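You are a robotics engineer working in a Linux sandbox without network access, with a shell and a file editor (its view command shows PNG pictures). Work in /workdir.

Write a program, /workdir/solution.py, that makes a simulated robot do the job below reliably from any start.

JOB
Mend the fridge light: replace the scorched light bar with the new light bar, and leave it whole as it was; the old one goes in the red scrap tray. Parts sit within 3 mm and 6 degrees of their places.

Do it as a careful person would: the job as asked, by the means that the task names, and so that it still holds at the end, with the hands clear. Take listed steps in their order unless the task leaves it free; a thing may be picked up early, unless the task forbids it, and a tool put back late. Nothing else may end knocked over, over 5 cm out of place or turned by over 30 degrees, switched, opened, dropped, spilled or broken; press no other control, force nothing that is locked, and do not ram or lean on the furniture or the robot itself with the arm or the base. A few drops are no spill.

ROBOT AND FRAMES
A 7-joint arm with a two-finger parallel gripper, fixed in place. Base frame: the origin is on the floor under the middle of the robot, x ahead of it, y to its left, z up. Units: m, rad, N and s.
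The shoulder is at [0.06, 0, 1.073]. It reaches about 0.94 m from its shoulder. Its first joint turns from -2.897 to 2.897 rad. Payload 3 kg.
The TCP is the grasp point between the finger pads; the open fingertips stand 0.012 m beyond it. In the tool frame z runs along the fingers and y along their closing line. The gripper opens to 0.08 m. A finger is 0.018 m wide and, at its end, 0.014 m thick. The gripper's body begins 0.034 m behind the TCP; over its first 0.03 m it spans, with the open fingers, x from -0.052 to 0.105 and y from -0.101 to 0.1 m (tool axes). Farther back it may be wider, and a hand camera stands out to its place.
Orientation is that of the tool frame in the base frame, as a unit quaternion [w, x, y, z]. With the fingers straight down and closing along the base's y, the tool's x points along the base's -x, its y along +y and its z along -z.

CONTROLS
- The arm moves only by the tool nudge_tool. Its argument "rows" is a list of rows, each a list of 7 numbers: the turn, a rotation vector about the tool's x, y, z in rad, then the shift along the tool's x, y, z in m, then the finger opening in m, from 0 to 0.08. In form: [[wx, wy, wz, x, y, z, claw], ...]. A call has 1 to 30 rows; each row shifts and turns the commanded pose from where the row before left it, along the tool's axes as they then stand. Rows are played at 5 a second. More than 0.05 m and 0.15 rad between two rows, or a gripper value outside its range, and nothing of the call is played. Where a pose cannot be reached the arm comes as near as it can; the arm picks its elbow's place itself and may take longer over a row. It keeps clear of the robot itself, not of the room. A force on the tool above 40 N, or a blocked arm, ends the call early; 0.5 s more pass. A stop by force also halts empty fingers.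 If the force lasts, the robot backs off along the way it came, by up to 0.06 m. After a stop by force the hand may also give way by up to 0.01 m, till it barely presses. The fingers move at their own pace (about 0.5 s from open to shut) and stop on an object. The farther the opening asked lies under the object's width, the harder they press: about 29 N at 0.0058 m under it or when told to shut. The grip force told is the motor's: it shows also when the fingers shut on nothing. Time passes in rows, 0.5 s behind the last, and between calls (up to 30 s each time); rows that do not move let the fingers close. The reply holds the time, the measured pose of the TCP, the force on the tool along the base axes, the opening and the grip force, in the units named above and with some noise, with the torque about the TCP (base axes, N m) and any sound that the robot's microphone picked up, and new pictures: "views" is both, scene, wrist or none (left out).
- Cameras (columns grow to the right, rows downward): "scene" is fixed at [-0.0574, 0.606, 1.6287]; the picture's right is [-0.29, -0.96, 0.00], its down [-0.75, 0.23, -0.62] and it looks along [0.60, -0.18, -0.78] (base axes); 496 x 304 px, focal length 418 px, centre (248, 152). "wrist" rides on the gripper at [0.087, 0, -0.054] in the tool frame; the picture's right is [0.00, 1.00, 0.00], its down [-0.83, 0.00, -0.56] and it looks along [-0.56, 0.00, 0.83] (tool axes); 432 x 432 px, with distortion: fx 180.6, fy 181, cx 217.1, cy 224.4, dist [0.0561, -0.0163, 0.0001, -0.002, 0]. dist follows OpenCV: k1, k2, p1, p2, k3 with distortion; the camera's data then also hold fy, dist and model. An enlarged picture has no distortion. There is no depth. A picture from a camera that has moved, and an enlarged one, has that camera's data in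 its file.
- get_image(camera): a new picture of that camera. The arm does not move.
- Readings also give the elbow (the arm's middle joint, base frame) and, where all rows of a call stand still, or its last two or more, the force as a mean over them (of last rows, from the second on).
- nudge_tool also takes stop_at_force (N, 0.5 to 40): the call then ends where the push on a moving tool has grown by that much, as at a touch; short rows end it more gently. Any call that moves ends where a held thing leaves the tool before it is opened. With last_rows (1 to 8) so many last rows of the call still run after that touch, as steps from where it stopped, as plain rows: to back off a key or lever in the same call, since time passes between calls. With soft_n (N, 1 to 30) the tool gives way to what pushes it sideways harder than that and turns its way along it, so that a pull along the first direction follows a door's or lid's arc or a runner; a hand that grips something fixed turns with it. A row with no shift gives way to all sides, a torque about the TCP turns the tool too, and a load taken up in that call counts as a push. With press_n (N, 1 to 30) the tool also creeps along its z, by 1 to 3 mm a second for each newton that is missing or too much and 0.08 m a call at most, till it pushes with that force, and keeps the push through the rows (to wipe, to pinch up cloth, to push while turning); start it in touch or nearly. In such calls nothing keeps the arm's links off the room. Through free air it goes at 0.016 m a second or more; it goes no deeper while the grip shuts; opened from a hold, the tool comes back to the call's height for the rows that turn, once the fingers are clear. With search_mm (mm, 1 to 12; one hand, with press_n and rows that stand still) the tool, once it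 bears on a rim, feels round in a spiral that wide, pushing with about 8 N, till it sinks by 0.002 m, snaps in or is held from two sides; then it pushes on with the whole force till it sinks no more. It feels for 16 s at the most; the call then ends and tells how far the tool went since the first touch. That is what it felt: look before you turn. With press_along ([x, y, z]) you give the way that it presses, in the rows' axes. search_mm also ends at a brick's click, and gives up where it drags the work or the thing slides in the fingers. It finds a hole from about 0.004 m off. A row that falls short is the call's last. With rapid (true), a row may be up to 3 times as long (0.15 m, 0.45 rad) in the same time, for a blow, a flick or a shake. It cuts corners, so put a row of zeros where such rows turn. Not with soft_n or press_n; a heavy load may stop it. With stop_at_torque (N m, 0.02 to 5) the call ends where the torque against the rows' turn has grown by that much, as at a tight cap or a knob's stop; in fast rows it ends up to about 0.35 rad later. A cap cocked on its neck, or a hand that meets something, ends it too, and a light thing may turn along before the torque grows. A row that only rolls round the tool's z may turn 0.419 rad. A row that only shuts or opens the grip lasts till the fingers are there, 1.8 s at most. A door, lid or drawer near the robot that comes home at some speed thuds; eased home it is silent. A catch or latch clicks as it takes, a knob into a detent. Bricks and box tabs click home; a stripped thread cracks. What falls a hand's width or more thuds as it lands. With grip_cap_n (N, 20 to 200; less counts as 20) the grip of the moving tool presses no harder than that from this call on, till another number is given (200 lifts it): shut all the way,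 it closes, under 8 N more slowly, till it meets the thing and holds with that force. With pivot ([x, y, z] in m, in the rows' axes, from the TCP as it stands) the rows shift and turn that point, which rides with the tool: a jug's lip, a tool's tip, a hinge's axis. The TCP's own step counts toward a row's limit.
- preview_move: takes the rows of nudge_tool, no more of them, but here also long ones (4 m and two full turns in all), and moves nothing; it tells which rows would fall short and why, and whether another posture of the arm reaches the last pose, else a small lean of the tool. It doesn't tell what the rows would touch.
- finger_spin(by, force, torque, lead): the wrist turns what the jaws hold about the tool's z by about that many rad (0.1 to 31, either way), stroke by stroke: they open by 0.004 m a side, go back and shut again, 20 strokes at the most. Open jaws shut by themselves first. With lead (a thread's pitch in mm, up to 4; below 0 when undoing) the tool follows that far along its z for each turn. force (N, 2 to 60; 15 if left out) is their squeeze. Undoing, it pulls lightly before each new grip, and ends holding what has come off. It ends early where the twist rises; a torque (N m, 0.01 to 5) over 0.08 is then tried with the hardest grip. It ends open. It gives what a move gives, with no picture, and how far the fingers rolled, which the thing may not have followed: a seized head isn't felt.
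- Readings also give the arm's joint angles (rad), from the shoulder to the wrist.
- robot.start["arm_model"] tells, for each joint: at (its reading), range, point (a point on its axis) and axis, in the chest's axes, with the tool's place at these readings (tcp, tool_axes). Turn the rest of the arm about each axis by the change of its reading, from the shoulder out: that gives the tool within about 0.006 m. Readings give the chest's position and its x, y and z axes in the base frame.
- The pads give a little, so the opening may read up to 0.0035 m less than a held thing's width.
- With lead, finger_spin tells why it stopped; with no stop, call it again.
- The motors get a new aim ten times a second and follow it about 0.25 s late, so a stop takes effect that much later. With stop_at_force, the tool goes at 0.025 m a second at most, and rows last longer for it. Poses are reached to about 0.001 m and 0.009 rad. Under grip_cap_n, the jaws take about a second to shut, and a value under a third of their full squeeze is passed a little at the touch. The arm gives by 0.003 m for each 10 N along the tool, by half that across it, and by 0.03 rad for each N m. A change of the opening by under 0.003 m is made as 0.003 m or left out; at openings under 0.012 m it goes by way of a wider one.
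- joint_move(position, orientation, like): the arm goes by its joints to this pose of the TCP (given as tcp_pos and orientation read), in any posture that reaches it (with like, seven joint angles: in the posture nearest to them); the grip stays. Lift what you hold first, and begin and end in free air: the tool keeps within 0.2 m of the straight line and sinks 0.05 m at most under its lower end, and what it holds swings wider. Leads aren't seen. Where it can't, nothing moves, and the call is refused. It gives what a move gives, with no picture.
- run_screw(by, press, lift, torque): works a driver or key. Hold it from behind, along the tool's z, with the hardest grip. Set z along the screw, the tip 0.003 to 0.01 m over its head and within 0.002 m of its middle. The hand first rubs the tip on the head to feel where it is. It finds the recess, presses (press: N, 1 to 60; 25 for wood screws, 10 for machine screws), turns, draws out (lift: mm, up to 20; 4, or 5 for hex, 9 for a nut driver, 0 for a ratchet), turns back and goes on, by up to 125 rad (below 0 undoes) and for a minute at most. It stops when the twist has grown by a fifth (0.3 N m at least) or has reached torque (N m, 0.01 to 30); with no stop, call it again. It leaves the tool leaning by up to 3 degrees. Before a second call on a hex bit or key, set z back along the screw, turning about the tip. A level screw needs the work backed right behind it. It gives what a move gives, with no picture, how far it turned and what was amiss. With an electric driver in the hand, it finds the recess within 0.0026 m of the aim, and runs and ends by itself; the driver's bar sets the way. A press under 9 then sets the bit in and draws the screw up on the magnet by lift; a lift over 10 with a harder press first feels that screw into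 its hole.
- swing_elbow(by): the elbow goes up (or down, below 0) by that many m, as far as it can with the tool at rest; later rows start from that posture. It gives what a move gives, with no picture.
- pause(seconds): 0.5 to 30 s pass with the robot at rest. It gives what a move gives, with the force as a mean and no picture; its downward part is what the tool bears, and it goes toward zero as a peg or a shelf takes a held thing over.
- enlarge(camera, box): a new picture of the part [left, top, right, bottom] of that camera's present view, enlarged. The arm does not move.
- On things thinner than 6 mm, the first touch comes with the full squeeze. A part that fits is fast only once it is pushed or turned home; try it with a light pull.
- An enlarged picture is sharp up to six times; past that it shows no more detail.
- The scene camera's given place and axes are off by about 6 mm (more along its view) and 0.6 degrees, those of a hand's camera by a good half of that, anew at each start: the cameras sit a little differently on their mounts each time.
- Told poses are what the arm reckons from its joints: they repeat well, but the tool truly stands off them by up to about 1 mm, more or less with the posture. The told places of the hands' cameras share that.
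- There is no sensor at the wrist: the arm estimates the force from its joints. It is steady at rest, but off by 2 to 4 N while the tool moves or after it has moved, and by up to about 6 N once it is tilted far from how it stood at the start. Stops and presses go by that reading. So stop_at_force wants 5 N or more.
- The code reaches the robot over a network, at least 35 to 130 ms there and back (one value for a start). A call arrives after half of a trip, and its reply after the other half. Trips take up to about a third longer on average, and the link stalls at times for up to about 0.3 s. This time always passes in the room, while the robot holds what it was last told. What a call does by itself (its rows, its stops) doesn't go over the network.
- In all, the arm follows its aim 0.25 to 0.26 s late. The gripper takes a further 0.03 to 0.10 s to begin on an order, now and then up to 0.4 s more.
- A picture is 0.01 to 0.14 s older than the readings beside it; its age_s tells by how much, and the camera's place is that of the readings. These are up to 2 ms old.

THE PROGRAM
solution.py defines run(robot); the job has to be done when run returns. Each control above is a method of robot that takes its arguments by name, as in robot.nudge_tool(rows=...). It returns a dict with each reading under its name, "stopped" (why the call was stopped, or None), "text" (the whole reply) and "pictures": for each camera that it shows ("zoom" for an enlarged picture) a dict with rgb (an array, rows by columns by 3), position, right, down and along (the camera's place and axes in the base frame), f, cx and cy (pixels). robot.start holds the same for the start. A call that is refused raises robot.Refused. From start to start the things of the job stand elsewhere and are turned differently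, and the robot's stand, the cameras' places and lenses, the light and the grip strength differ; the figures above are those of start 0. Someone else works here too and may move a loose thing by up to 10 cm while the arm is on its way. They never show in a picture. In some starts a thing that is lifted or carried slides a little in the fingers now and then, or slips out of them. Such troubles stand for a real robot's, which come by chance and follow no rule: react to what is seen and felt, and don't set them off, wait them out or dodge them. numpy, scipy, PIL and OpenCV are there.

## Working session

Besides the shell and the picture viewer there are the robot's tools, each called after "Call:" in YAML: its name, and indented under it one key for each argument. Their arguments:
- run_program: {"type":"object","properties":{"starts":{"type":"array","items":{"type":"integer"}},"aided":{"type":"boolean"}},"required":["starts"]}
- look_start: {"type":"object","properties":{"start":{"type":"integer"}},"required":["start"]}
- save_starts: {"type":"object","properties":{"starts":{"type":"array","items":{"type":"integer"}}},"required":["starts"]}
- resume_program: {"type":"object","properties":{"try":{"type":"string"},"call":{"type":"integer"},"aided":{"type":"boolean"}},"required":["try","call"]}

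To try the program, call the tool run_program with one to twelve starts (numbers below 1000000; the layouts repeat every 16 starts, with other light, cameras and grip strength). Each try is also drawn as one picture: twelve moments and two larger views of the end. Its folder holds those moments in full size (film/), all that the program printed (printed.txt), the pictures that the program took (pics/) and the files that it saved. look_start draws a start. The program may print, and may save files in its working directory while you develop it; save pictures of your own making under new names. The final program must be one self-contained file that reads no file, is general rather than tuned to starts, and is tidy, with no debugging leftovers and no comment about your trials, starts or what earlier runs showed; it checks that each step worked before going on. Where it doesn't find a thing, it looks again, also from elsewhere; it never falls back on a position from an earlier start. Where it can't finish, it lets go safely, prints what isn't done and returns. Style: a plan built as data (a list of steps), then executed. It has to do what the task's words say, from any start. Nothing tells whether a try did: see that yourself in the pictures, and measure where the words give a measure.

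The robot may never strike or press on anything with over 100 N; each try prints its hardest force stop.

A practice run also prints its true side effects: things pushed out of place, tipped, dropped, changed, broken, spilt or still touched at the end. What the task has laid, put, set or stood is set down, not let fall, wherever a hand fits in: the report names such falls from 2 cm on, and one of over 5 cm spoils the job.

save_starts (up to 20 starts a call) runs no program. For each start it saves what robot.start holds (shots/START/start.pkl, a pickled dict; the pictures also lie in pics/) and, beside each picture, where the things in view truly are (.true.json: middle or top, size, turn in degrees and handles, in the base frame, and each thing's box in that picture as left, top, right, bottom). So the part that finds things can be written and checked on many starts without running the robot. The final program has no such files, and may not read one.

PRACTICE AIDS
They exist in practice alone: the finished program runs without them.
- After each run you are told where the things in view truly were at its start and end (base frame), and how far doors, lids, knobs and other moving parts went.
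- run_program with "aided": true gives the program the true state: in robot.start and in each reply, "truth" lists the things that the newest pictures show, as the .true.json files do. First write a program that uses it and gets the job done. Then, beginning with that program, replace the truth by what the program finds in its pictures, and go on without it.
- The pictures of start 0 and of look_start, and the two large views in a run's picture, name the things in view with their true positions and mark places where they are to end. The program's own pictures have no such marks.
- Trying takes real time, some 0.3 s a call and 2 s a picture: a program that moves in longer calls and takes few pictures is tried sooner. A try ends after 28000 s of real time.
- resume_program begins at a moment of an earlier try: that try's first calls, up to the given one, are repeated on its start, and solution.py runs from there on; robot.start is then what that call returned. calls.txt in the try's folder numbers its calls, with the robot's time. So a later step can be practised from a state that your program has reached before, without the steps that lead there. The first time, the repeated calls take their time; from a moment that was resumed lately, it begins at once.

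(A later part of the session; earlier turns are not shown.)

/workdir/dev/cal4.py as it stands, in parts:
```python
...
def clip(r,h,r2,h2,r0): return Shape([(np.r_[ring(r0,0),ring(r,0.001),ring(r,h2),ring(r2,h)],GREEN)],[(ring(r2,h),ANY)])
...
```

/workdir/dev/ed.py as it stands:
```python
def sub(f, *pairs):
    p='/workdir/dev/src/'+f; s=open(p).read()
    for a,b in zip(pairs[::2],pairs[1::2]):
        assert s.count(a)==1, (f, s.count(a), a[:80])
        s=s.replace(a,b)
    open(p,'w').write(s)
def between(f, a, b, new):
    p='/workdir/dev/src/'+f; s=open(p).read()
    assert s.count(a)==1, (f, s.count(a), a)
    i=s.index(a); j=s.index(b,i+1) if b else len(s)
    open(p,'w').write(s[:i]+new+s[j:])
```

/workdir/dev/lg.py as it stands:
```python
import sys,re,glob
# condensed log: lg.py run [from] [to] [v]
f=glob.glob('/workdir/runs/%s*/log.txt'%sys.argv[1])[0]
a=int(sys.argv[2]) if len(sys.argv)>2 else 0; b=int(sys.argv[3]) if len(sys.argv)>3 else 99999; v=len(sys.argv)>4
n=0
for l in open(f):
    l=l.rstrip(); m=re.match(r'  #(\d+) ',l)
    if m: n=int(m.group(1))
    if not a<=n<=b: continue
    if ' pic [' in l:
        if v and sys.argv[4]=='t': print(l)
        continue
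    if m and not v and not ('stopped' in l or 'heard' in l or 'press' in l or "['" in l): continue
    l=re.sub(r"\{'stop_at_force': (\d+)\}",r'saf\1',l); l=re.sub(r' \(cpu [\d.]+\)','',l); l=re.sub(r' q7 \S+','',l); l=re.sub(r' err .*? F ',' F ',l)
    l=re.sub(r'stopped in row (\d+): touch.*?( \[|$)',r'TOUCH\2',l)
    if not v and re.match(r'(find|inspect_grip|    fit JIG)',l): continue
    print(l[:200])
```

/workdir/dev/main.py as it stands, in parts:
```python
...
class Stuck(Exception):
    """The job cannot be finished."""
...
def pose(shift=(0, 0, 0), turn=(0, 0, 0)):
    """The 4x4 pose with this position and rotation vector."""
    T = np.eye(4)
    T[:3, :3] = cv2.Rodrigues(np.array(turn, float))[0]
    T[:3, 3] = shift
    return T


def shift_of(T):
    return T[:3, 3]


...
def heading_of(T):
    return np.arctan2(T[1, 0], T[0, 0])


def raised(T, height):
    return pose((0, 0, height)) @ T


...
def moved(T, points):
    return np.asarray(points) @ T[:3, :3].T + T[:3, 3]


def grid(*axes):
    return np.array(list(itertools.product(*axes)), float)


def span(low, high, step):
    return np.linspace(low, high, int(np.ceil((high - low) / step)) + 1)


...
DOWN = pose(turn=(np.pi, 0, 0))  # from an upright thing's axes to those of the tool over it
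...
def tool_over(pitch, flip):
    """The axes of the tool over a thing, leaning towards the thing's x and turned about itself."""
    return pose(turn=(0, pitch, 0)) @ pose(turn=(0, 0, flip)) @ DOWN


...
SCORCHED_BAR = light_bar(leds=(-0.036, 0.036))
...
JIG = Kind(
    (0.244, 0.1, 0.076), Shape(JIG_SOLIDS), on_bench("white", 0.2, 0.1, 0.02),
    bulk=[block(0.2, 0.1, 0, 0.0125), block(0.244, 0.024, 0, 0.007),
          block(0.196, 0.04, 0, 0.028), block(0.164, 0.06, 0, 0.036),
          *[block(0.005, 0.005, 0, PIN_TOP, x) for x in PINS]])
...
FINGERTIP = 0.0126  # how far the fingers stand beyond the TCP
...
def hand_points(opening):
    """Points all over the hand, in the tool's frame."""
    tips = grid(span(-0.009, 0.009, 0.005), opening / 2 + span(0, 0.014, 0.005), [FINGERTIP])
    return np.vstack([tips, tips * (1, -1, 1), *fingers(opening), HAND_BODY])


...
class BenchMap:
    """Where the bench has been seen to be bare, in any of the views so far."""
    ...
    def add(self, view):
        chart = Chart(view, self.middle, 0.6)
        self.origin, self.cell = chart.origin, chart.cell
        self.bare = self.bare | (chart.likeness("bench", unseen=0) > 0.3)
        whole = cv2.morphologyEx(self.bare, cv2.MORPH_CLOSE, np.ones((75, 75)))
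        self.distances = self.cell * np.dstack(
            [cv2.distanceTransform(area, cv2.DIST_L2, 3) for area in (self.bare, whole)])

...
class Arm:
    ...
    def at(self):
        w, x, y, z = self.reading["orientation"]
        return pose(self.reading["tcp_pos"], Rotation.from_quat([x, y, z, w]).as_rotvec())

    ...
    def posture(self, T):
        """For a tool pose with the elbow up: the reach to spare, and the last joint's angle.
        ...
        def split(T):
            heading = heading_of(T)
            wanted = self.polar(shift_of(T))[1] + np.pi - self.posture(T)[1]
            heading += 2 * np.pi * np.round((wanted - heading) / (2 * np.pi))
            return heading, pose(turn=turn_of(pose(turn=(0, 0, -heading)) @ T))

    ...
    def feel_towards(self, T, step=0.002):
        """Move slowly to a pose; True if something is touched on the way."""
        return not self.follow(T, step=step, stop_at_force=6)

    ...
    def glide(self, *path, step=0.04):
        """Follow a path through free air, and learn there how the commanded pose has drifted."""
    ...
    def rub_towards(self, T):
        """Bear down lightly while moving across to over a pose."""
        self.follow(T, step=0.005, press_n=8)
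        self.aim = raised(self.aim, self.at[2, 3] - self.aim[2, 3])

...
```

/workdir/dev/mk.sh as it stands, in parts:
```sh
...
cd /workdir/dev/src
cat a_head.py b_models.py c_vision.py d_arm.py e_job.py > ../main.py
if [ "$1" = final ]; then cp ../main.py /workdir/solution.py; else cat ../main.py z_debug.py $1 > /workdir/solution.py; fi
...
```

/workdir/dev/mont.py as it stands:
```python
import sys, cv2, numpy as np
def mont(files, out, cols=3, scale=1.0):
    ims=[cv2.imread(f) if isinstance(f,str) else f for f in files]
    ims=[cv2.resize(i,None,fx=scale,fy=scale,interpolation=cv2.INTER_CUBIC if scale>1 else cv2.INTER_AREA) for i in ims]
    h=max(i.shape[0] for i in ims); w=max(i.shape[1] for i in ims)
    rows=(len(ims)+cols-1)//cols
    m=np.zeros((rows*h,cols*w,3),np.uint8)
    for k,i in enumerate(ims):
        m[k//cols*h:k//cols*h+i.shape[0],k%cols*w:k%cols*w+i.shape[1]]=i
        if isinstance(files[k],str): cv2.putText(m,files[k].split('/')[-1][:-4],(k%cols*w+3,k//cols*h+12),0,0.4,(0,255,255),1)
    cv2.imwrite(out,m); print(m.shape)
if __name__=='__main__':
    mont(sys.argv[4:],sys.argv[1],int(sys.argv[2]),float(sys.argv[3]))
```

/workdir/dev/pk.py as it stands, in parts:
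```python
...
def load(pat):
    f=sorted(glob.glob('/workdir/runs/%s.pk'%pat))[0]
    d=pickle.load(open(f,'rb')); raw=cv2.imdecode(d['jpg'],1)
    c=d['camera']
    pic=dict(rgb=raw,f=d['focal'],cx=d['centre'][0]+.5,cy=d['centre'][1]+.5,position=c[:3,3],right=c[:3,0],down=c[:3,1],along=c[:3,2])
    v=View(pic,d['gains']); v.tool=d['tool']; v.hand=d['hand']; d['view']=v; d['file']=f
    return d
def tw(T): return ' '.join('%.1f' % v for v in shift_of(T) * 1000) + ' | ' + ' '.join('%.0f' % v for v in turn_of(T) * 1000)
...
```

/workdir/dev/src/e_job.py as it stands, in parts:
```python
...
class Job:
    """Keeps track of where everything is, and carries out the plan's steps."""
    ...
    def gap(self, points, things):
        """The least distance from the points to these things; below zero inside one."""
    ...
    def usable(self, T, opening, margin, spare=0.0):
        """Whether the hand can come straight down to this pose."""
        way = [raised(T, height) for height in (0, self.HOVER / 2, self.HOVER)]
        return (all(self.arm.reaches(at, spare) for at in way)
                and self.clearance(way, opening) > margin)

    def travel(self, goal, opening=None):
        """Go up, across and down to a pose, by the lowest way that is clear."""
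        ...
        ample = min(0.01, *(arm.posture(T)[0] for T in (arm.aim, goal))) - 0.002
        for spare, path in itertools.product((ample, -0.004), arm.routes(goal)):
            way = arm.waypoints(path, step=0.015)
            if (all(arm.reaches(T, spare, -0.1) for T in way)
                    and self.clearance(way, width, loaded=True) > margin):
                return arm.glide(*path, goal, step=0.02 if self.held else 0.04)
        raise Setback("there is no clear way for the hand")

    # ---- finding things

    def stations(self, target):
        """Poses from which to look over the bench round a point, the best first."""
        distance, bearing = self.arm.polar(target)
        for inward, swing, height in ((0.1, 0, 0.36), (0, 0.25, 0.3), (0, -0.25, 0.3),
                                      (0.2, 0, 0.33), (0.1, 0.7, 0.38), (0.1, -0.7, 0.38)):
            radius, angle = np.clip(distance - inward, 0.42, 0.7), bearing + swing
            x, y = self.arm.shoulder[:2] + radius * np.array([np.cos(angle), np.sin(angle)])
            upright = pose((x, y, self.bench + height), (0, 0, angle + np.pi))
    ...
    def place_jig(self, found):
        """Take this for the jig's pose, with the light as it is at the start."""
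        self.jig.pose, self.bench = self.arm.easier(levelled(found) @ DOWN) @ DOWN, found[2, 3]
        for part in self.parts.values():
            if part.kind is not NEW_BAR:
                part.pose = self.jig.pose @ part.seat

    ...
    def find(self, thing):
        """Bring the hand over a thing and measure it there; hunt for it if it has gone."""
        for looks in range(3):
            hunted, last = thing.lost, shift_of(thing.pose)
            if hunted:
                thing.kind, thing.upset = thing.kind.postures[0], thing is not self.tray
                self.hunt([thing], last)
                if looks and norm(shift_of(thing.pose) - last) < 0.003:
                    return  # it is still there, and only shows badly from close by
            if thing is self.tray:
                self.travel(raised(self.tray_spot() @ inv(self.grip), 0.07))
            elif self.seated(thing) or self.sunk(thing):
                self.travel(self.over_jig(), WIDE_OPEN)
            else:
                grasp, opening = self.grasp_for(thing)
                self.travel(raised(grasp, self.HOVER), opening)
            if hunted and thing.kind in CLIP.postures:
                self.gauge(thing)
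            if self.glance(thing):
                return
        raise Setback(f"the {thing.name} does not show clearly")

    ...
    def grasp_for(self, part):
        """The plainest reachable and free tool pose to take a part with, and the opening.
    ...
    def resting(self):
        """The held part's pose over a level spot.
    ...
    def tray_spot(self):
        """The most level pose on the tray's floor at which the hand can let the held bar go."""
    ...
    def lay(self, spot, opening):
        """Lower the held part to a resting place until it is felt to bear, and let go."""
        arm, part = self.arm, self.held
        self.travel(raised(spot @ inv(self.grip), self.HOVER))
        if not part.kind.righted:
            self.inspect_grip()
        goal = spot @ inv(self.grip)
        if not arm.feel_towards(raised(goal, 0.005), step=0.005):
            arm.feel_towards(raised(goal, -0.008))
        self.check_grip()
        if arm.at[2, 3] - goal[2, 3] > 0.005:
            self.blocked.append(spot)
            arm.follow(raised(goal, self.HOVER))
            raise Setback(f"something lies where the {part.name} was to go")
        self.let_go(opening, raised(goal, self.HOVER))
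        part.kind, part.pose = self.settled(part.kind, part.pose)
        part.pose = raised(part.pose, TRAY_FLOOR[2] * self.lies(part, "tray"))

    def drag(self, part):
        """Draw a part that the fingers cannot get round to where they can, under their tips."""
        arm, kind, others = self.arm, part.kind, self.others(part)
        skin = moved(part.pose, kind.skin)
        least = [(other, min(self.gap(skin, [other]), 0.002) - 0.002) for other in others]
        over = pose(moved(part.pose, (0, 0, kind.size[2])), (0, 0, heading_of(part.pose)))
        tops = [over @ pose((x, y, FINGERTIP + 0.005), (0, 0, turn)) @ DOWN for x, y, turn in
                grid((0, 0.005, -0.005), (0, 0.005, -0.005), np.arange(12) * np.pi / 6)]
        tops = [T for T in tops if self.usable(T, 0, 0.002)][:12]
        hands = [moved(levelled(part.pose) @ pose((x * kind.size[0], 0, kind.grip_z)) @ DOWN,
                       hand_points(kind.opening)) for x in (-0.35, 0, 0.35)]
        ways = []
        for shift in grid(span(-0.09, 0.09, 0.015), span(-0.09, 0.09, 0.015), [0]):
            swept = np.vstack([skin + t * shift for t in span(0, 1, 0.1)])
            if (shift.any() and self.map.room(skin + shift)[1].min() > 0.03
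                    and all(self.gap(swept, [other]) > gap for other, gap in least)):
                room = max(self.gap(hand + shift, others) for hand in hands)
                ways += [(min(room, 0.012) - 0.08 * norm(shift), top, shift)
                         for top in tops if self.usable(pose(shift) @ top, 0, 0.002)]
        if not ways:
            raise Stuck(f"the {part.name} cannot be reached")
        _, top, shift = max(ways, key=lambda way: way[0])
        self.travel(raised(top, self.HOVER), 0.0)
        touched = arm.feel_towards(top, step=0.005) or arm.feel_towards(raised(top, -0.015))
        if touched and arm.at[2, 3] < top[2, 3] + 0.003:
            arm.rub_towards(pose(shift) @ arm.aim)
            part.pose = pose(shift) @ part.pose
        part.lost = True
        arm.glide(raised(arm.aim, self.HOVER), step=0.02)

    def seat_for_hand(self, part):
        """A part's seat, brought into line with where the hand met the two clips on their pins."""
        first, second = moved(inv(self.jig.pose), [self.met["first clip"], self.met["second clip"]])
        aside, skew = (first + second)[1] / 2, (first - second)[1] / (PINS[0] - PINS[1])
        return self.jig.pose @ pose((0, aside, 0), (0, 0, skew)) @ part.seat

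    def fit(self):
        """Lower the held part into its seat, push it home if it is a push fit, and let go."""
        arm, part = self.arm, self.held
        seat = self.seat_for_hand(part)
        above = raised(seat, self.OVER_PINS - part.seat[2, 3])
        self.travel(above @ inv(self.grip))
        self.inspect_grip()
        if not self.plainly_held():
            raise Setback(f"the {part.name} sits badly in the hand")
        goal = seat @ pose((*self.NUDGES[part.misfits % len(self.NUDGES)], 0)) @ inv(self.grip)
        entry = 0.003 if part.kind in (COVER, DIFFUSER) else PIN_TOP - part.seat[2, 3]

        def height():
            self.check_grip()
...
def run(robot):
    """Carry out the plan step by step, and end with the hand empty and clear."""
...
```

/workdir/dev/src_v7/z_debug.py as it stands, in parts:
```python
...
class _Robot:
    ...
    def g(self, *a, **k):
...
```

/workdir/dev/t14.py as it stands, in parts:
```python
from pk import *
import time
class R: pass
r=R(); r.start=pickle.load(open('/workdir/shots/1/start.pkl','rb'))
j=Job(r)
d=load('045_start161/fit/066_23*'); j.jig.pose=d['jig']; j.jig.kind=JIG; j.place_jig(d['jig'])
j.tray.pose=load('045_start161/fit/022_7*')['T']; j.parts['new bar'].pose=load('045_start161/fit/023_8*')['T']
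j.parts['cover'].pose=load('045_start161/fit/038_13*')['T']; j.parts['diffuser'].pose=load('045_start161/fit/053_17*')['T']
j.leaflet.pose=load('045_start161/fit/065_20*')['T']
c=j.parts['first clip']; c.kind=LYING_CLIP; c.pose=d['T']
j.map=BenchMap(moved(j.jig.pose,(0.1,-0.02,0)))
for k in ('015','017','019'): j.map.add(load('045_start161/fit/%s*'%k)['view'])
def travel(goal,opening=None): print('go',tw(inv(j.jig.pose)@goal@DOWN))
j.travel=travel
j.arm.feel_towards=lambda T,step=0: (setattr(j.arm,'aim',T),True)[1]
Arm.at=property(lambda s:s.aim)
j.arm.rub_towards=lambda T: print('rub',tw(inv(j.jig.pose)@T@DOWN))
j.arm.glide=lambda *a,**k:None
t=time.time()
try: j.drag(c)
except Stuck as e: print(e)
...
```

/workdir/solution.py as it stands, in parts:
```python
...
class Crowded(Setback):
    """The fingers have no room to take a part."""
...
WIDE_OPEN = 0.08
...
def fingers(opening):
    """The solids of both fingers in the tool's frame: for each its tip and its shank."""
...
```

```bash
cd /workdir; for s in 177 183 185 186; do echo == $s; python3 dev/lg.py 047_start$s 0 9999 v | sed -n '/^move scorched/,$p' | grep -v "matches\|fit LEAF\|fit JIG" | cut -c1-135 | grep -v "^find\|^inspect" | sed -n '5,32p'; done
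```

```text
== 177
  #111 t211.1 n4  at -0.8 -0.1 80.6 | -1 2 2  F [-0.5, 0.5, -0.1] w37.7/38 g0
  #112 t212.9 n6 saf6 at -0.3 0.5 50.8 | -1 2 2  F [-0.4, 1.1, 0.8] w37.7/38 g0
  #113 t215.0 n5  at -0.2 0.5 50.8 | -1 2 2  F [-0.3, 1.3, 0.9] w23.3/0 g40
  #114 t216.8 n6  at -0.2 0.1 66.9 | -1 2 2  F [-0.3, 1.1, -1.3] w23.3/0 g40
  #115 t217.8 n2  at 0.3 0.0 95.3 | -1 2 2  F [-0.9, 0.8, -2.4] w23.3/0 g40
   grip 0.0 -0.7 16.8 | -0 2 0
DROP scorched bar 26.4 17.0 78.2 | -23 1 -226
  #116 t219.5 n4  at 39.6 25.9 95.0 | -35 5 -341  F [0.2, -0.3, -1.1] w36.3/36 g0
  #117 t221.3 n3  at 39.5 25.8 95.1 | -35 5 -341  F [0.2, -0.3, -1.1] w0.0/0 g34
!! Setback the arm was stopped on its way
move scorched bar tray
  #118 t222.6 n2  at 39.5 25.8 95.0 | -35 5 -341  F [0.2, -0.3, -1.2] w38.0/38 g0
!! Setback the scorched bar is not in the hand
move scorched bar tray
hunt
  #119 t227.0 n18  at 80.1 -65.1 360.2 | 124 198 -1142  F [-0.2, 0.8, 0.2] w79.9/80 g0
    fit SCORCHED_BAR sup 0.04  at 106.0 -13.3 0.0 | 0 0 -2288  moved 5.7 2.4 0.0 | -0 0 109
    fit SCORCHED_BAR_BACK sup 0.00  at 111.9 -11.1 0.0 | 0 -0 -2397  moved -0.1 4.8 0.0 | 0 0 0
    fit SCORCHED_BAR_SIDE sup 0.05  at 107.1 -7.6 0.0 | 0 0 774  moved 1.1 -1.0 -0.0 | -0 -0 -3112
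  #123 t237.6 n10  at -95.3 -95.4 300.1 | 97 204 -892  F [-1.3, 0.0, 0.1] w79.9/80 g0
    scour 7.0 s
    fit SCORCHED_BAR sup 0.05  at -9.3 11.5 26.7 | -975 -134 -211  moved -9.3 11.5 -7.3 | -975 -134 -211
    fit SCORCHED_BAR_BACK sup 0.00  at 0.0 0.0 34.0 | -0 -0 -0  moved -0.0 0.0 0.0 | -0 -0 -0
    fit SCORCHED_BAR_SIDE sup 0.00  at 0.0 0.0 34.0 | -0 -0 -0  moved -0.0 0.0 0.0 | -0 -0 -0
  #126 t254.0 n11  at 221.0 46.5 300.3 | 157 183 -1390  F [-0.9, 0.3, 0.0] w79.9/80 g0
    fit SCORCHED_BAR sup 0.04  at 115.0 -3.6 0.0 | 0 -0 -2471  moved -10.1 3.8 0.0 | 0 0 -73
    fit SCORCHED_BAR_BACK sup 0.00  at 105.0 -7.7 0.0 | -0 -0 -2397  moved 0.0 0.0 0.0 | 0 0 -0
    fit SCORCHED_BAR_SIDE sup 0.06  at 109.0 -2.8 0.0 | 0 -0 739  moved -6.2 -0.9 -0.0 | 0 0 3136
== 183
  #102 t166.9 n4  at -0.0 -0.1 80.3 | 1 3 2  F [0.8, 0.1, 1.8] w37.8/38 g0
  #103 t168.7 n6 saf6 at -0.0 -0.6 50.1 | 1 3 2  F [1.4, -0.1, -0.3] w37.8/38 g0
  #104 t170.4 n5  at 0.1 -0.2 50.9 | 1 3 2  F [0.9, 0.4, -0.5] w23.4/0 g39
  #105 t172.2 n6  at 0.2 0.1 67.0 | 1 3 2  F [0.3, 0.6, -1.6] w23.4/0 g39
  #106 t173.1 n2  at 0.3 0.0 94.6 | -2 4 2  F [0.9, -0.4, -1.7] w23.4/0 g39
   grip 0.2 -0.4 16.9 | 0 3 0
DROP scorched bar 36.5 -7.0 77.8 | -0 -2 38
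  #107 t174.6 n4  at 55.1 -10.7 94.9 | -1 -3 54  F [1.0, -0.3, -0.8] w36.2/36 g0
  #108 t175.9 n3  at 55.0 -10.6 94.9 | -1 -3 54  F [1.1, -0.3, -0.6] w0.0/0 g28
!! Setback the arm was stopped on its way
move scorched bar tray
  #109 t177.1 n2  at 55.0 -10.6 94.9 | -4 -2 54  F [1.2, -0.3, -0.6] w38.1/38 g0
!! Setback the scorched bar is not in the hand
move scorched bar tray
hunt
  #110 t181.8 n20  at 112.1 -92.7 360.0 | 109 205 -955  F [1.9, 0.4, -0.2] w79.7/80 g0
  #113 t188.3 n10  at -53.9 -109.0 299.8 | 83 212 -711  F [1.1, -0.7, 0.5] w79.7/80 g0
    scour 6.2 s
    fit SCORCHED_BAR sup 0.07  at -4.6 -0.7 34.9 | -416 41 135  moved -4.6 -0.7 0.9 | -416 41 135
    fit SCORCHED_BAR_BACK sup 0.00  at 0.0 0.0 34.0 | 0 -0 0  moved 0.0 0.0 0.0 | 0 -0 0
    fit SCORCHED_BAR_SIDE sup 0.02  at 26.9 -5.5 57.1 | -1005 -78 157  moved 26.9 -5.5 23.1 | -1005 -78 157
  #116 t203.2 n10  at 185.0 58.2 300.3 | 129 190 -1205  F [1.2, 0.2, -0.2] w79.7/80 g0
    scour 5.9 s
    fit SCORCHED_BAR sup 0.13  at -23.4 -12.2 23.4 | -153 36 13  moved -23.4 -12.2 -10.6 | -153 36 13
    fit SCORCHED_BAR_BACK sup 0.00  at 0.0 0.0 34.0 | 0 -0 0  moved 0.0 0.0 0.0 | 0 -0 0
    fit SCORCHED_BAR_SIDE sup 0.00  at 4.3 -11.6 56.5 | 48 -86 10  moved 4.3 -11.6 22.5 | 48 -86 10
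  #119 t219.9 n10  at 151.5 -148.5 329.8 | 109 199 -961  F [1.2, 0.4, 1.0] w79.7/80 g0
    scour 5.8 s
== 185
  #130 t246.8 n4  at -0.4 -0.1 81.4 | 2 1 -4  F [0.1, -0.1, 0.4] w38.2/38 g0
  #131 t248.7 n7 saf6 at -0.5 0.1 51.2 | 2 1 -2  F [0.3, -0.4, 1.5] w38.2/38 g0
  #132 t250.5 n5  at -0.5 0.0 51.3 | 2 1 2  F [0.2, -1.5, 3.8] w23.4/0 g39
  #133 t252.3 n6  at -0.7 0.2 67.1 | 2 1 2  F [1.9, 0.5, -0.1] w23.4/0 g39
  #134 t253.2 n2  at -0.4 -0.1 95.2 | 0 0 2  F [2.8, -0.5, 0.1] w23.4/0 g39
   grip -0.2 0.3 17.3 | -0 1 0
DROP scorched bar 38.9 5.2 77.6 | -0 -1 -37
  #135 t254.8 n4  at 58.4 8.4 95.1 | -2 4 -53  F [1.0, 1.0, 0.3] w36.4/36 g0
  #136 t256.2 n3  at 58.3 8.4 95.1 | -2 4 -53  F [1.1, 1.0, 0.3] w0.0/0 g28
!! Setback the arm was stopped on its way
move scorched bar tray
  #137 t257.4 n2  at 58.3 8.4 95.1 | -2 4 -53  F [1.1, 0.9, 0.2] w38.2/38 g0
!! Setback the scorched bar is not in the hand
move scorched bar tray
hunt
  #138 t262.3 n21  at 96.3 -84.5 359.9 | 128 196 -1179  F [1.7, 2.1, 0.3] w79.9/80 g0
    fit SCORCHED_BAR sup 0.34  at 29.5 71.8 -0.2 | -0 -0 -3095  moved -1.2 1.6 -0.2 | 0 -0 1
    fit SCORCHED_BAR_BACK sup 0.88  at 29.3 71.8 -0.3 | 0 -0 -3093  moved -1.1 1.6 -0.3 | 0 0 2
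!! Crowded the scorched bar cannot be reached
drag scorched bar
!! Stuck the scorched bar cannot be reached
withdraw
  #141 t298.5 n4  at 44.4 -89.8 359.8 | 126 197 -1107  F [1.3, 3.3, -1.1] w79.9/80 g0
== 186
  #128 t253.0 n4  at -0.5 0.4 80.9 | 4 -0 -1  F [0.6, -2.2, 0.3] w38.0/38 g0
  #129 t255.1 n7 saf6 at -0.4 0.4 50.9 | 4 -0 -1  F [0.7, -1.5, 0.2] w38.0/38 g0
  #130 t256.9 n5  at -0.4 0.4 50.9 | 4 -0 -1  F [0.7, -1.3, 0.3] w23.4/0 g37
  #131 t258.8 n6  at -0.2 0.4 66.4 | 4 -0 -1  F [1.0, -1.5, -1.6] w23.4/0 g36
  #132 t259.8 n2  at 0.4 0.6 95.0 | 4 -0 -1  F [0.7, -1.1, -2.1] w23.4/0 g37
   grip -0.3 -0.1 16.9 | 0 -0 -0
DROP scorched bar 78.0 8.6 78.0 | 1 0 313
  #133 t261.8 n6  at 97.6 10.6 94.9 | 4 2 396  F [-0.1, -1.6, -0.9] w36.3/36 g0
  #134 t263.2 n3  at 97.3 10.5 94.9 | 4 2 394  F [-0.1, -1.5, -0.9] w0.0/0 g26
!! Setback the arm was stopped on its way
move scorched bar tray
  #135 t264.4 n2  at 97.3 10.5 94.9 | 4 -0 394  F [0.0, -1.5, -1.0] w38.0/38 g0
!! Setback the scorched bar is not in the hand
move scorched bar tray
hunt
  #136 t270.3 n25  at 130.3 -83.9 359.8 | 133 194 -1230  F [0.2, -0.5, -0.8] w79.9/80 g0
    fit SCORCHED_BAR sup 0.44  at 44.6 135.8 0.1 | 0 -0 -2677  moved -1.4 1.3 0.1 | 0 0 21
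    fit SCORCHED_BAR_BACK sup 0.99  at 44.7 135.8 0.1 | 0 -0 -2677  moved -1.5 1.3 0.1 | 0 0 21
!! Crowded the scorched bar cannot be reached
drag scorched bar
!! Stuck the scorched bar cannot be reached
withdraw
  #139 t307.4 n5  at 44.3 -89.8 360.1 | 122 197 -1111  F [-0.2, -1.4, -1.0] w79.9/80 g0
```

```bash
cd /workdir; python3 dev/mont.py pics/m1.png 2 1 $(for s in 177 183 185 186; do ls runs/047_start$s/film/* | tail -1; done)
```

```text
(800, 1280, 3)
```

View /workdir/pics/m1.png

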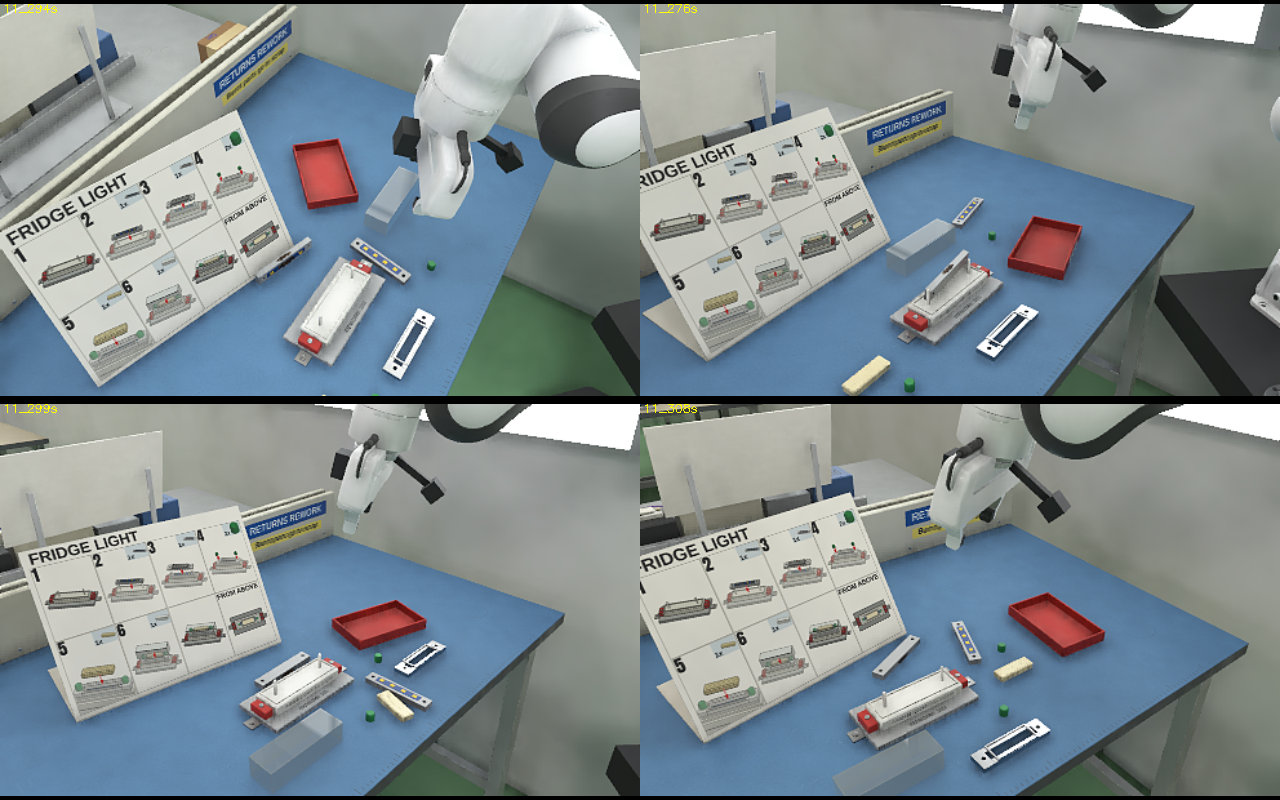

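```bash
cd /workdir; PYTHONPATH=dev python3 - <<'E'
from ed import *
between('e_job.py', '    def drag(self, part):', '    def seat_for_hand(self, part):', '''    def way_out(self, part):
        """Where to set the shut fingertips on a part, and how to draw it to have room and reach."""
        kind, others = part.kind, self.others(part)
        skin, hand = moved(part.pose, kind.skin), hand_points(kind.opening)
        least = [(other, min(self.gap(skin, [other]), 0.002) - 0.002) for other in others]
        over = pose(moved(part.pose, (0, 0, kind.size[2])), (0, 0, heading_of(part.pose)))
        options = grid((0, 0.3, -0.3, 0.6, -0.6), *[(0, 0.005, -0.005)] * 2, np.arange(12) / 6)
        tops = [over @ pose((x, y, 0.005), (0, 0, turn * np.pi)) @ tool_over(pitch, 0)
                @ pose((-0.009 * np.sign(pitch), 0, -FINGERTIP)) for pitch, x, y, turn in options]
        tops = [T for T in tops if self.usable(T, 0, 0.002, 0.004)][:12]
        ways = []
        for shift in grid(span(-0.09, 0.09, 0.015), span(-0.09, 0.09, 0.015), [0]):
            swept = np.vstack([skin + t * shift for t in span(0, 1, 0.1)])
            if (shift.any() and self.map.room(skin + shift)[1].min() > 0.03
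                    and all(self.gap(swept, [other]) > gap for other, gap in least)):
                holds = [pose(shift) @ over @ pose((x, 0, kind.grip_z - kind.size[2])) @ DOWN
                         for x in np.multiply((-0.35, 0, 0.35), kind.size[0])]
                room = max(min(self.gap(moved(T, hand), others), self.arm.posture(T)[0], 0.012)
                           for T in holds)
                ways += [(room - 0.08 * norm(shift), top, shift)
                         for top in tops if self.usable(pose(shift) @ top, 0, 0.002)]
        if not ways:
            raise Stuck(f"the {part.name} cannot be reached")
        return max(ways, key=lambda way: way[0])[1:]

    def drag(self, part):
        """Draw a part that the fingers cannot take to where they can, under their tips."""
        arm, (top, shift) = self.arm, self.way_out(part)
        self.travel(raised(top, self.HOVER), 0.0)
        touched = arm.feel_towards(top, step=0.005) or arm.feel_towards(raised(top, -0.015))
        if touched and arm.at[2, 3] < top[2, 3] + 0.003:
            arm.rub_towards(pose(shift) @ arm.aim)
            part.pose = pose(shift) @ part.pose
        part.lost = True
        arm.glide(raised(arm.aim, self.HOVER), step=0.02)

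''')
sub('e_job.py', '''    # ---- finding things
''', '''    def carry(self, goal):
        """Take the held part to a pose, by the robot's side of the jig if it leaves or enters it.

        Falling onto the pins, a long part could glance off to where the arm does not reach.
        """
        jig = self.jig.pose
        near = np.sign(moved(inv(jig), self.arm.shoulder)[1])
        for over, away, order in ((self.arm.aim, goal, 1), (goal, self.arm.aim, -1)):
            x, y, _ = shift_of(away - over) @ jig[:3, :3]
            on_jig = norm((over @ self.grip - jig)[:2, 3]) < 0.02
            if on_jig and abs(x) > max(0.05, 1.4 * near * y):
                for along in (0, np.clip(x, -0.17, 0.17))[::order]:
                    via = pose(jig[:3, :3] @ (along, 0.065 * near, 0)) @ over
                    if self.usable(via, self.arm.width, 0.014, 0.01):
                        self.travel(via)
        self.travel(goal)

    # ---- finding things
''',
"                self.travel(raised(self.tray_spot() @ inv(self.grip), 0.07))", "                self.carry(raised(self.tray_spot() @ inv(self.grip), 0.07))",
"        self.travel(raised(spot @ inv(self.grip), self.HOVER))", "        self.carry(raised(spot @ inv(self.grip), self.HOVER))",
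"        self.travel(above @ inv(self.grip))", "        self.carry(above @ inv(self.grip))")
E
dev/mk.sh; cd dev; cat > t15.py <<'E'
from pk import *
import time,re
def case(run,name):
    s=int(run.split('start')[1])
    class R: pass
    r=R(); r.start=pickle.load(open('/workdir/shots/%d/start.pkl'%(s%16),'rb'))
    j=Job(r); fs=sorted(glob.glob('/workdir/runs/%s/fit/*.pk'%run),key=lambda f:int(f.split('/')[-1].split('_')[1]))
    ds=[pickle.load(open(f,'rb')) for f in fs]
    j.jig.kind=JIG; j.place_jig(ds[-1]['jig']); j.map=BenchMap(moved(j.jig.pose,(0.1,-0.02,0)))
    for f in [f for f in fs if 'LEAFLET' in f][1:4]: j.map.add(load(f[len('/workdir/runs/'):-3])['view'])
    names={'TRAY':j.tray,'LEAFLET':j.leaflet,'NEW_BAR':j.parts['new bar'],'COVER':j.parts['cover'],'DIFFUSER':j.parts['diffuser'],'REFLECTOR':j.parts['reflector'],'CLIP':j.parts['first clip'],'SCORCHED_BAR':j.parts['scorched bar']}
    j.parts['second clip'].lost=True
    for d in ds:
        if d['sup']>0.6:
            if d['name'] in names: names[d['name']].pose=d['T']
            if d['name'].startswith('SCORCHED_BAR_'): p=j.parts['scorched bar']; p.pose=d['T']; p.kind=SCORCHED_BAR.postures[1 if 'BACK' in d['name'] else 2]
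    p=j.parts[name]; J=inv(j.jig.pose); print(run,tw(J@p.pose),p.kind.size)
    for k in range(6):
        t=time.time()
        try: g,o=j.grasp_for(p); print('  grasp',tw(J@g@DOWN)); break
        except Crowded: pass
        t1=time.time()
        try: top,shift=j.way_out(p)
        except Stuck: print('  stuck'); break
        p.pose=pose(shift)@p.pose; print('  top',tw(J@top@DOWN),'->',tw(J@p.pose),'%.1f %.1f s'%(t1-t,time.time()-t1))
for s in (177,185,186): case('047_start%d'%s,'scorched bar')
E
python3 t15.py; python3 t14.py
```

```text
1579 dev/main.py
047_start177 34.0 136.7 -0.1 | -0 -0 -289 (np.float64(0.132), np.float64(0.012), np.float64(0.024))
  top 34.0 136.6 43.6 | 279 208 -1844 -> 87.0 126.2 -0.1 | -0 -0 -289 63.2 1.8 s
  grasp 135.0 111.9 16.9 | -0 -0 -289
047_start185 29.3 71.8 -0.3 | 0 -0 -3093 (np.float64(0.132), np.float64(0.024), np.float64(0.012000000000000018))
  top 24.8 79.1 31.4 | 71 294 -472 -> 114.2 72.0 -0.3 | 0 -0 -3093 55.8 1.0 s
  grasp 139.2 73.2 16.7 | -0 -0 48
047_start186 44.7 135.8 0.1 | 0 -0 -2677 (np.float64(0.132), np.float64(0.024), np.float64(0.012000000000000018))
  top 46.9 131.6 32.6 | 452 -480 1462 -> 97.7 103.9 0.1 | 0 -0 -2677 27.8 0.7 s
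  grasp 108.9 109.5 20.8 | 231 -236 769
go 110.2 -22.9 85.6 | 0 0 -840
rub 89.2 -129.0 33.6 | 0 0 -840
1.7687010765075684 134.1 -20.0 -0.2 | -1 1 1386
```

```bash
cd /workdir; PYTHONPATH=dev python3 - <<'E'
from ed import *
between('e_job.py', '        for margin in (0.005, 0.002, 0):\n            for along', '    def resting(self):', '''        tight = {}
        for along, pitch, roll, skew, wider, higher, side in options[costs.argsort()]:
            opening, (turn, flip) = min(kind.opening + wider, WIDE_OPEN), sides[int(side)]
            grasp = (part.pose @ pose(turn=(0, 0, turn))
                     @ pose((kind.grip_x + along, 0, kind.grip_z + higher), (0, 0, skew))
                     @ pose(turn=(roll, 0, 0)) @ tool_over(pitch, flip))
            lowest = moved(grasp, np.vstack(fingers(opening)))[:, 2].min() - self.bench
            grasp = raised(grasp, max(0, 0.0015 - lowest))
            if self.usable(grasp, opening, 0, spare=0.004):
                if self.usable(grasp, opening, 0.005):
                    return grasp, opening
                tight.setdefault(self.usable(grasp, opening, 0.002), (grasp, opening))
        if not tight:
            raise Crowded(f"the {part.name} cannot be reached")
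        return tight[max(tight)]

''')
E
dev/drop.sh 1.0 1 "scorched"; echo "Job.carry = Job.travel" >> solution.py; cd dev; python3 t15.py
```

```text
1583 dev/main.py
047_start177 34.0 136.7 -0.1 | -0 -0 -289 (np.float64(0.132), np.float64(0.012), np.float64(0.024))
  top 34.0 136.6 43.6 | 279 208 -1844 -> 87.0 126.2 -0.1 | -0 -0 -289 22.7 1.9 s
  grasp 135.0 111.9 16.9 | -0 -0 -289
047_start185 29.3 71.8 -0.3 | 0 -0 -3093 (np.float64(0.132), np.float64(0.024), np.float64(0.012000000000000018))
  top 24.8 79.1 31.4 | 71 294 -472 -> 114.2 72.0 -0.3 | 0 -0 -3093 20.5 1.0 s
  grasp 139.2 73.2 16.7 | -0 -0 48
047_start186 44.7 135.8 0.1 | 0 -0 -2677 (np.float64(0.132), np.float64(0.024), np.float64(0.012000000000000018))
  top 46.9 131.6 32.6 | 452 -480 1462 -> 97.7 103.9 0.1 | 0 -0 -2677 9.5 0.7 s
  grasp 108.9 109.5 20.8 | 231 -236 769
```

Call:
run_program:
  starts: [177,185,186,188,193,201]
  aided: true

```text
start 177: the program ran to its end; ended at 462 s after 236 calls; force stops 0; side effects: none; picture: runs/048_start177/film.png
truly, at the start (base frame, m): new light bar middle [0.353, 0.587, 0.746], turned 34.0 degrees; reflector middle [0.272, 0.697, 0.792], turned -45.0 degrees; diffuser middle [0.272, 0.697, 0.802], turned -45.0 degrees; push clip middle [0.233, 0.736, 0.804], turned -45.0 degrees; push clip middle [0.312, 0.657, 0.804], turned -45.0 degrees; light cover middle [0.272, 0.697, 0.795], turned -45.0 degrees; scorched light bar middle [0.272, 0.697, 0.78], turned -45.0 degrees; red scrap tray top [0.603, 0.637, 0.744], turned -1.0 degrees
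truly, at the end (base frame, m): new light bar middle [0.273, 0.697, 0.78], turned -45.0 degrees; reflector middle [0.272, 0.697, 0.792], turned -45.0 degrees; diffuser middle [0.272, 0.697, 0.802], turned -45.0 degrees; push clip middle [0.233, 0.736, 0.804], turned -45.0 degrees; push clip middle [0.312, 0.657, 0.804], turned -45.0 degrees; light cover middle [0.272, 0.697, 0.795], turned -45.0 degrees; scorched light bar middle [0.592, 0.637, 0.75], turned -1.0 degrees; red scrap tray top [0.603, 0.637, 0.744], turned -1.0 degrees
The light is mended and the scorched bar is in the scrap tray.
calls 236 pics 55 ['the arm was stopped on its way', 'the scorched bar is not in the hand', 'the new bar does not lie right']

start 185: the program ran to its end; ended at 373 s after 223 calls; force stops 0; side effects: none; picture: runs/048_start185/film.png
truly, at the start (base frame, m): new light bar middle [0.307, 0.55, 0.746], turned -134.0 degrees; reflector middle [0.308, 0.732, 0.792], turned -45.0 degrees; diffuser middle [0.308, 0.732, 0.802], turned -45.0 degrees; push clip middle [0.268, 0.771, 0.804], turned -45.0 degrees; push clip middle [0.347, 0.692, 0.804], turned -45.0 degrees; light cover middle [0.308, 0.732, 0.795], turned -45.0 degrees; scorched light bar middle [0.308, 0.732, 0.78], turned -45.0 degrees; red scrap tray top [0.543, 0.554, 0.744], turned 119.0 degrees; scrap tray middle [0.543, 0.554, 0.752], turned 119.0 degrees
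truly, at the end (base frame, m): new light bar middle [0.308, 0.732, 0.78], turned -45.0 degrees; reflector middle [0.308, 0.732, 0.792], turned -45.0 degrees; diffuser middle [0.309, 0.732, 0.802], turned -45.0 degrees; push clip middle [0.268, 0.771, 0.804], turned -47.0 degrees; push clip middle [0.347, 0.692, 0.804], turned -44.0 degrees; light cover middle [0.308, 0.732, 0.795], turned -45.0 degrees; scorched light bar middle [0.544, 0.555, 0.756], turned -61.0 degrees; red scrap tray top [0.543, 0.554, 0.744], turned 119.0 degrees
The light is mended and the scorched bar is in the scrap tray.
calls 223 pics 52 ['the arm was stopped on its way', 'the scorched bar is not in the hand']

start 186: the program ran to its end; ended at 207 s after 112 calls; force stops 0; side effects: rw burnt was dropped, not set down; picture: runs/048_start186/film.png
truly, at the start (base frame, m): new light bar middle [0.503, 0.672, 0.746], turned -156.0 degrees; reflector middle [0.308, 0.732, 0.792], turned -45.0 degrees; diffuser middle [0.308, 0.732, 0.802], turned -45.0 degrees; push clip middle [0.268, 0.771, 0.804], turned -45.0 degrees; push clip middle [0.347, 0.692, 0.804], turned -45.0 degrees; light cover middle [0.308, 0.732, 0.795], turned -45.0 degrees; scorched light bar middle [0.308, 0.732, 0.78], turned -45.0 degrees; red scrap tray top [0.594, 0.498, 0.744], turned 40.0 degrees; scrap tray middle [0.594, 0.498, 0.752], turned 40.0 degrees
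truly, at the end (base frame, m): 
Stopped: the scorched bar cannot be reached.
Not done: lay the scorched bar in the scrap tray; set the new bar on the pins; put the reflector back; push the second clip home; push the first clip home; put the diffuser back; snap the cover on.
calls 112 pics 30 ['the arm was stopped on its way', 'the scorched bar is not in the hand', 'the scorched bar cannot be reached', 'the scorched bar cannot be reached']

start 188: the program ran to its end; ended at 341 s after 218 calls; force stops 0; side effects: none; picture: runs/048_start188/film.png
truly, at the start (base frame, m): new light bar middle [0.441, 0.698, 0.746], turned -21.0 degrees; reflector middle [0.237, 0.732, 0.792], turned -45.0 degrees; diffuser middle [0.237, 0.732, 0.802], turned -45.0 degrees; push clip middle [0.197, 0.771, 0.804], turned -45.0 degrees; push clip middle [0.276, 0.692, 0.804], turned -45.0 degrees; light cover middle [0.237, 0.732, 0.795], turned -45.0 degrees; scorched light bar middle [0.237, 0.732, 0.78], turned -45.0 degrees; red scrap tray top [0.546, 0.554, 0.744], turned -123.0 degrees; scrap tray middle [0.546, 0.554, 0.752], turned -123.0 degrees
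truly, at the end (base frame, m): new light bar middle [0.237, 0.732, 0.78], turned -45.0 degrees; reflector middle [0.238, 0.732, 0.792], turned -45.0 degrees; diffuser middle [0.238, 0.731, 0.802], turned -45.0 degrees; push clip middle [0.197, 0.771, 0.804], turned -44.0 degrees; push clip middle [0.276, 0.692, 0.804], turned -46.0 degrees; light cover middle [0.237, 0.732, 0.795], turned -45.0 degrees; scorched light bar middle [0.546, 0.554, 0.75], turned -123.0 degrees; red scrap tray top [0.546, 0.554, 0.744], turned -123.0 degrees
The light is mended and the scorched bar is in the scrap tray.
calls 218 pics 50 ['the arm was stopped on its way', 'the scorched bar is not in the hand']

start 193: the program ran to its end; ended at 465 s after 238 calls; force stops 0; side effects: none; picture: runs/048_start193/film.png
truly, at the start (base frame, m): new light bar middle [0.353, 0.588, 0.746], turned 34.0 degrees; reflector middle [0.272, 0.697, 0.792], turned -45.0 degrees; diffuser middle [0.272, 0.697, 0.802], turned -45.0 degrees; push clip middle [0.232, 0.736, 0.804], turned -45.0 degrees; push clip middle [0.312, 0.657, 0.804], turned -45.0 degrees; light cover middle [0.272, 0.697, 0.795], turned -45.0 degrees; scorched light bar middle [0.272, 0.697, 0.78], turned -45.0 degrees; red scrap tray top [0.603, 0.637, 0.744], turned -1.0 degrees
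truly, at the end (base frame, m): 
The light is mended and the scorched bar is in the scrap tray.
calls 238 pics 55 ['the arm was stopped on its way', 'the scorched bar is not in the hand', 'the new bar does not lie right']

start 201: the program ran to its end; ended at 394 s after 238 calls; force stops 0; side effects: none; picture: runs/048_start201/film.png
truly, at the start (base frame, m): new light bar middle [0.307, 0.55, 0.746], turned -134.0 degrees; reflector middle [0.308, 0.732, 0.792], turned -45.0 degrees; diffuser middle [0.308, 0.732, 0.802], turned -45.0 degrees; push clip middle [0.268, 0.771, 0.804], turned -45.0 degrees; push clip middle [0.347, 0.692, 0.804], turned -45.0 degrees; light cover middle [0.308, 0.732, 0.795], turned -45.0 degrees; scorched light bar middle [0.308, 0.732, 0.78], turned -45.0 degrees; red scrap tray top [0.543, 0.554, 0.744], turned 119.0 degrees; scrap tray middle [0.543, 0.554, 0.752], turned 119.0 degrees
truly, at the end (base frame, m): new light bar middle [0.307, 0.733, 0.78], turned -45.0 degrees; reflector middle [0.307, 0.732, 0.792], turned -45.0 degrees; diffuser middle [0.308, 0.732, 0.802], turned -45.0 degrees; push clip middle [0.268, 0.771, 0.804], turned -46.0 degrees; push clip middle [0.347, 0.692, 0.804], turned -46.0 degrees; light cover middle [0.308, 0.732, 0.795], turned -45.0 degrees; scorched light bar middle [0.544, 0.555, 0.75], turned -61.0 degrees; red scrap tray top [0.543, 0.554, 0.744], turned 119.0 degrees
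The light is mended and the scorched bar is in the scrap tray.
calls 238 pics 54 ['the arm was stopped on its way', 'the scorched bar is not in the hand', 'the reflector sits badly in the hand', 'the reflector does not lie right']
```

```bash
cd /workdir; python3 dev/lg.py 048_start186 0 9999 | sed -n '/^move scorched/,$p' | grep -v "matches\|fit JIG" | cut -c1-135; python3 dev/mont.py pics/m1.png 2 1 $(for s in 186 193; do ls runs/048_start$s/film/* | tail -1; done); tail -3 runs/048_start193/log.txt | cut -c1-150
```

```text
move scorched bar tray
    fit SCORCHED_BAR sup 0.77  at -0.1 0.2 34.0 | 0 -0 -3  moved 0.0 0.2 -0.0 | 0 -0 -3
pick scorched bar
   grip -0.1 -0.1 16.9 | 0 3 0
DROP scorched bar 38.9 4.3 78.1 | 1 -2 156
!! Setback the arm was stopped on its way
move scorched bar tray
!! Setback the scorched bar is not in the hand
move scorched bar tray
hunt
    fit LEAFLET sup 0.15  at -102.9 159.8 -0.0 | 0 0 172  moved 0.7 0.6 0.0 | 0 0 -13
    fit SCORCHED_BAR sup 0.44  at -38.5 116.5 -0.1 | -0 -0 -2909  moved -0.6 1.9 -0.1 | 0 -0 -11
    fit SCORCHED_BAR_BACK sup 1.00  at -38.6 116.5 -0.1 | 0 -0 -2909  moved -0.5 1.8 -0.1 | 0 0 -11
!! Crowded the scorched bar cannot be reached
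drag scorched bar
!! Stuck the scorched bar cannot be reached
withdraw
(400, 1280, 3)
    fit COVER sup 1.00  at -0.9 -0.0 34.0 | -0 0 -1  moved -0.9 0.1 0.0 | -0 0 -0
withdraw (cpu 85.6)
  #238 t464.7 n20  at 47.1 -88.7 360.0 | 121 203 -1074  err 0.5 -0.1 0.1 | -1 5 3  F [-2.3, 0.0, 3.3] w80.1/80 g0 q7 0.05,0.89,0.54  
```

View /workdir/pics/m1.png

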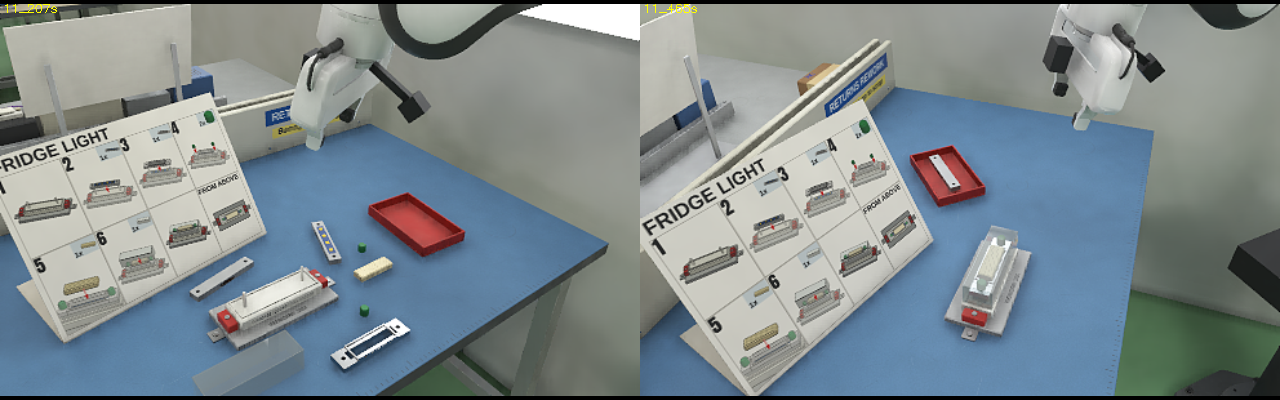

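```bash
cd /workdir; PYTHONPATH=dev python3 - <<'E'
from ed import *
sub('e_job.py', '''        options = grid((0, 0.3, -0.3, 0.6, -0.6), *[(0, 0.005, -0.005)] * 2, np.arange(12) / 6)
        tops = [over @ pose((x, y, 0.005), (0, 0, turn * np.pi)) @ tool_over(pitch, 0)
                @ pose((-0.009 * np.sign(pitch), 0, -FINGERTIP)) for pitch, x, y, turn in options]
''', '''        places = np.multiply((0, 0.35, -0.35), kind.size[0])
        options = grid(places, (0, 0.3, -0.3, 0.6, -0.6), (0, 0.005, -0.005), np.arange(12) / 6)
        tops = [over @ pose((x, y, 0.005), (0, 0, turn * np.pi)) @ tool_over(pitch, 0)
                @ pose((-0.009 * np.sign(pitch), 0, -FINGERTIP)) for x, pitch, y, turn in options]
''', '''                         for x in np.multiply((-0.35, 0, 0.35), kind.size[0])]
''', '''                         for x in places]
''')
E
dev/mk.sh; cd dev; sed -i "s/^for s in.*/case('048_start186','scorched bar')/" t15.py; python3 t15.py; python3 t14.py
```

```text
1584 dev/main.py
048_start186 -38.6 116.5 -0.1 | 0 -0 -2909 (np.float64(0.132), np.float64(0.024), np.float64(0.012000000000000018))
  stuck
go 110.2 -22.9 85.6 | 0 0 -840
rub 89.2 -129.0 33.6 | 0 0 -840
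1.7605643272399902 134.1 -20.0 -0.2 | -1 1 1386
```

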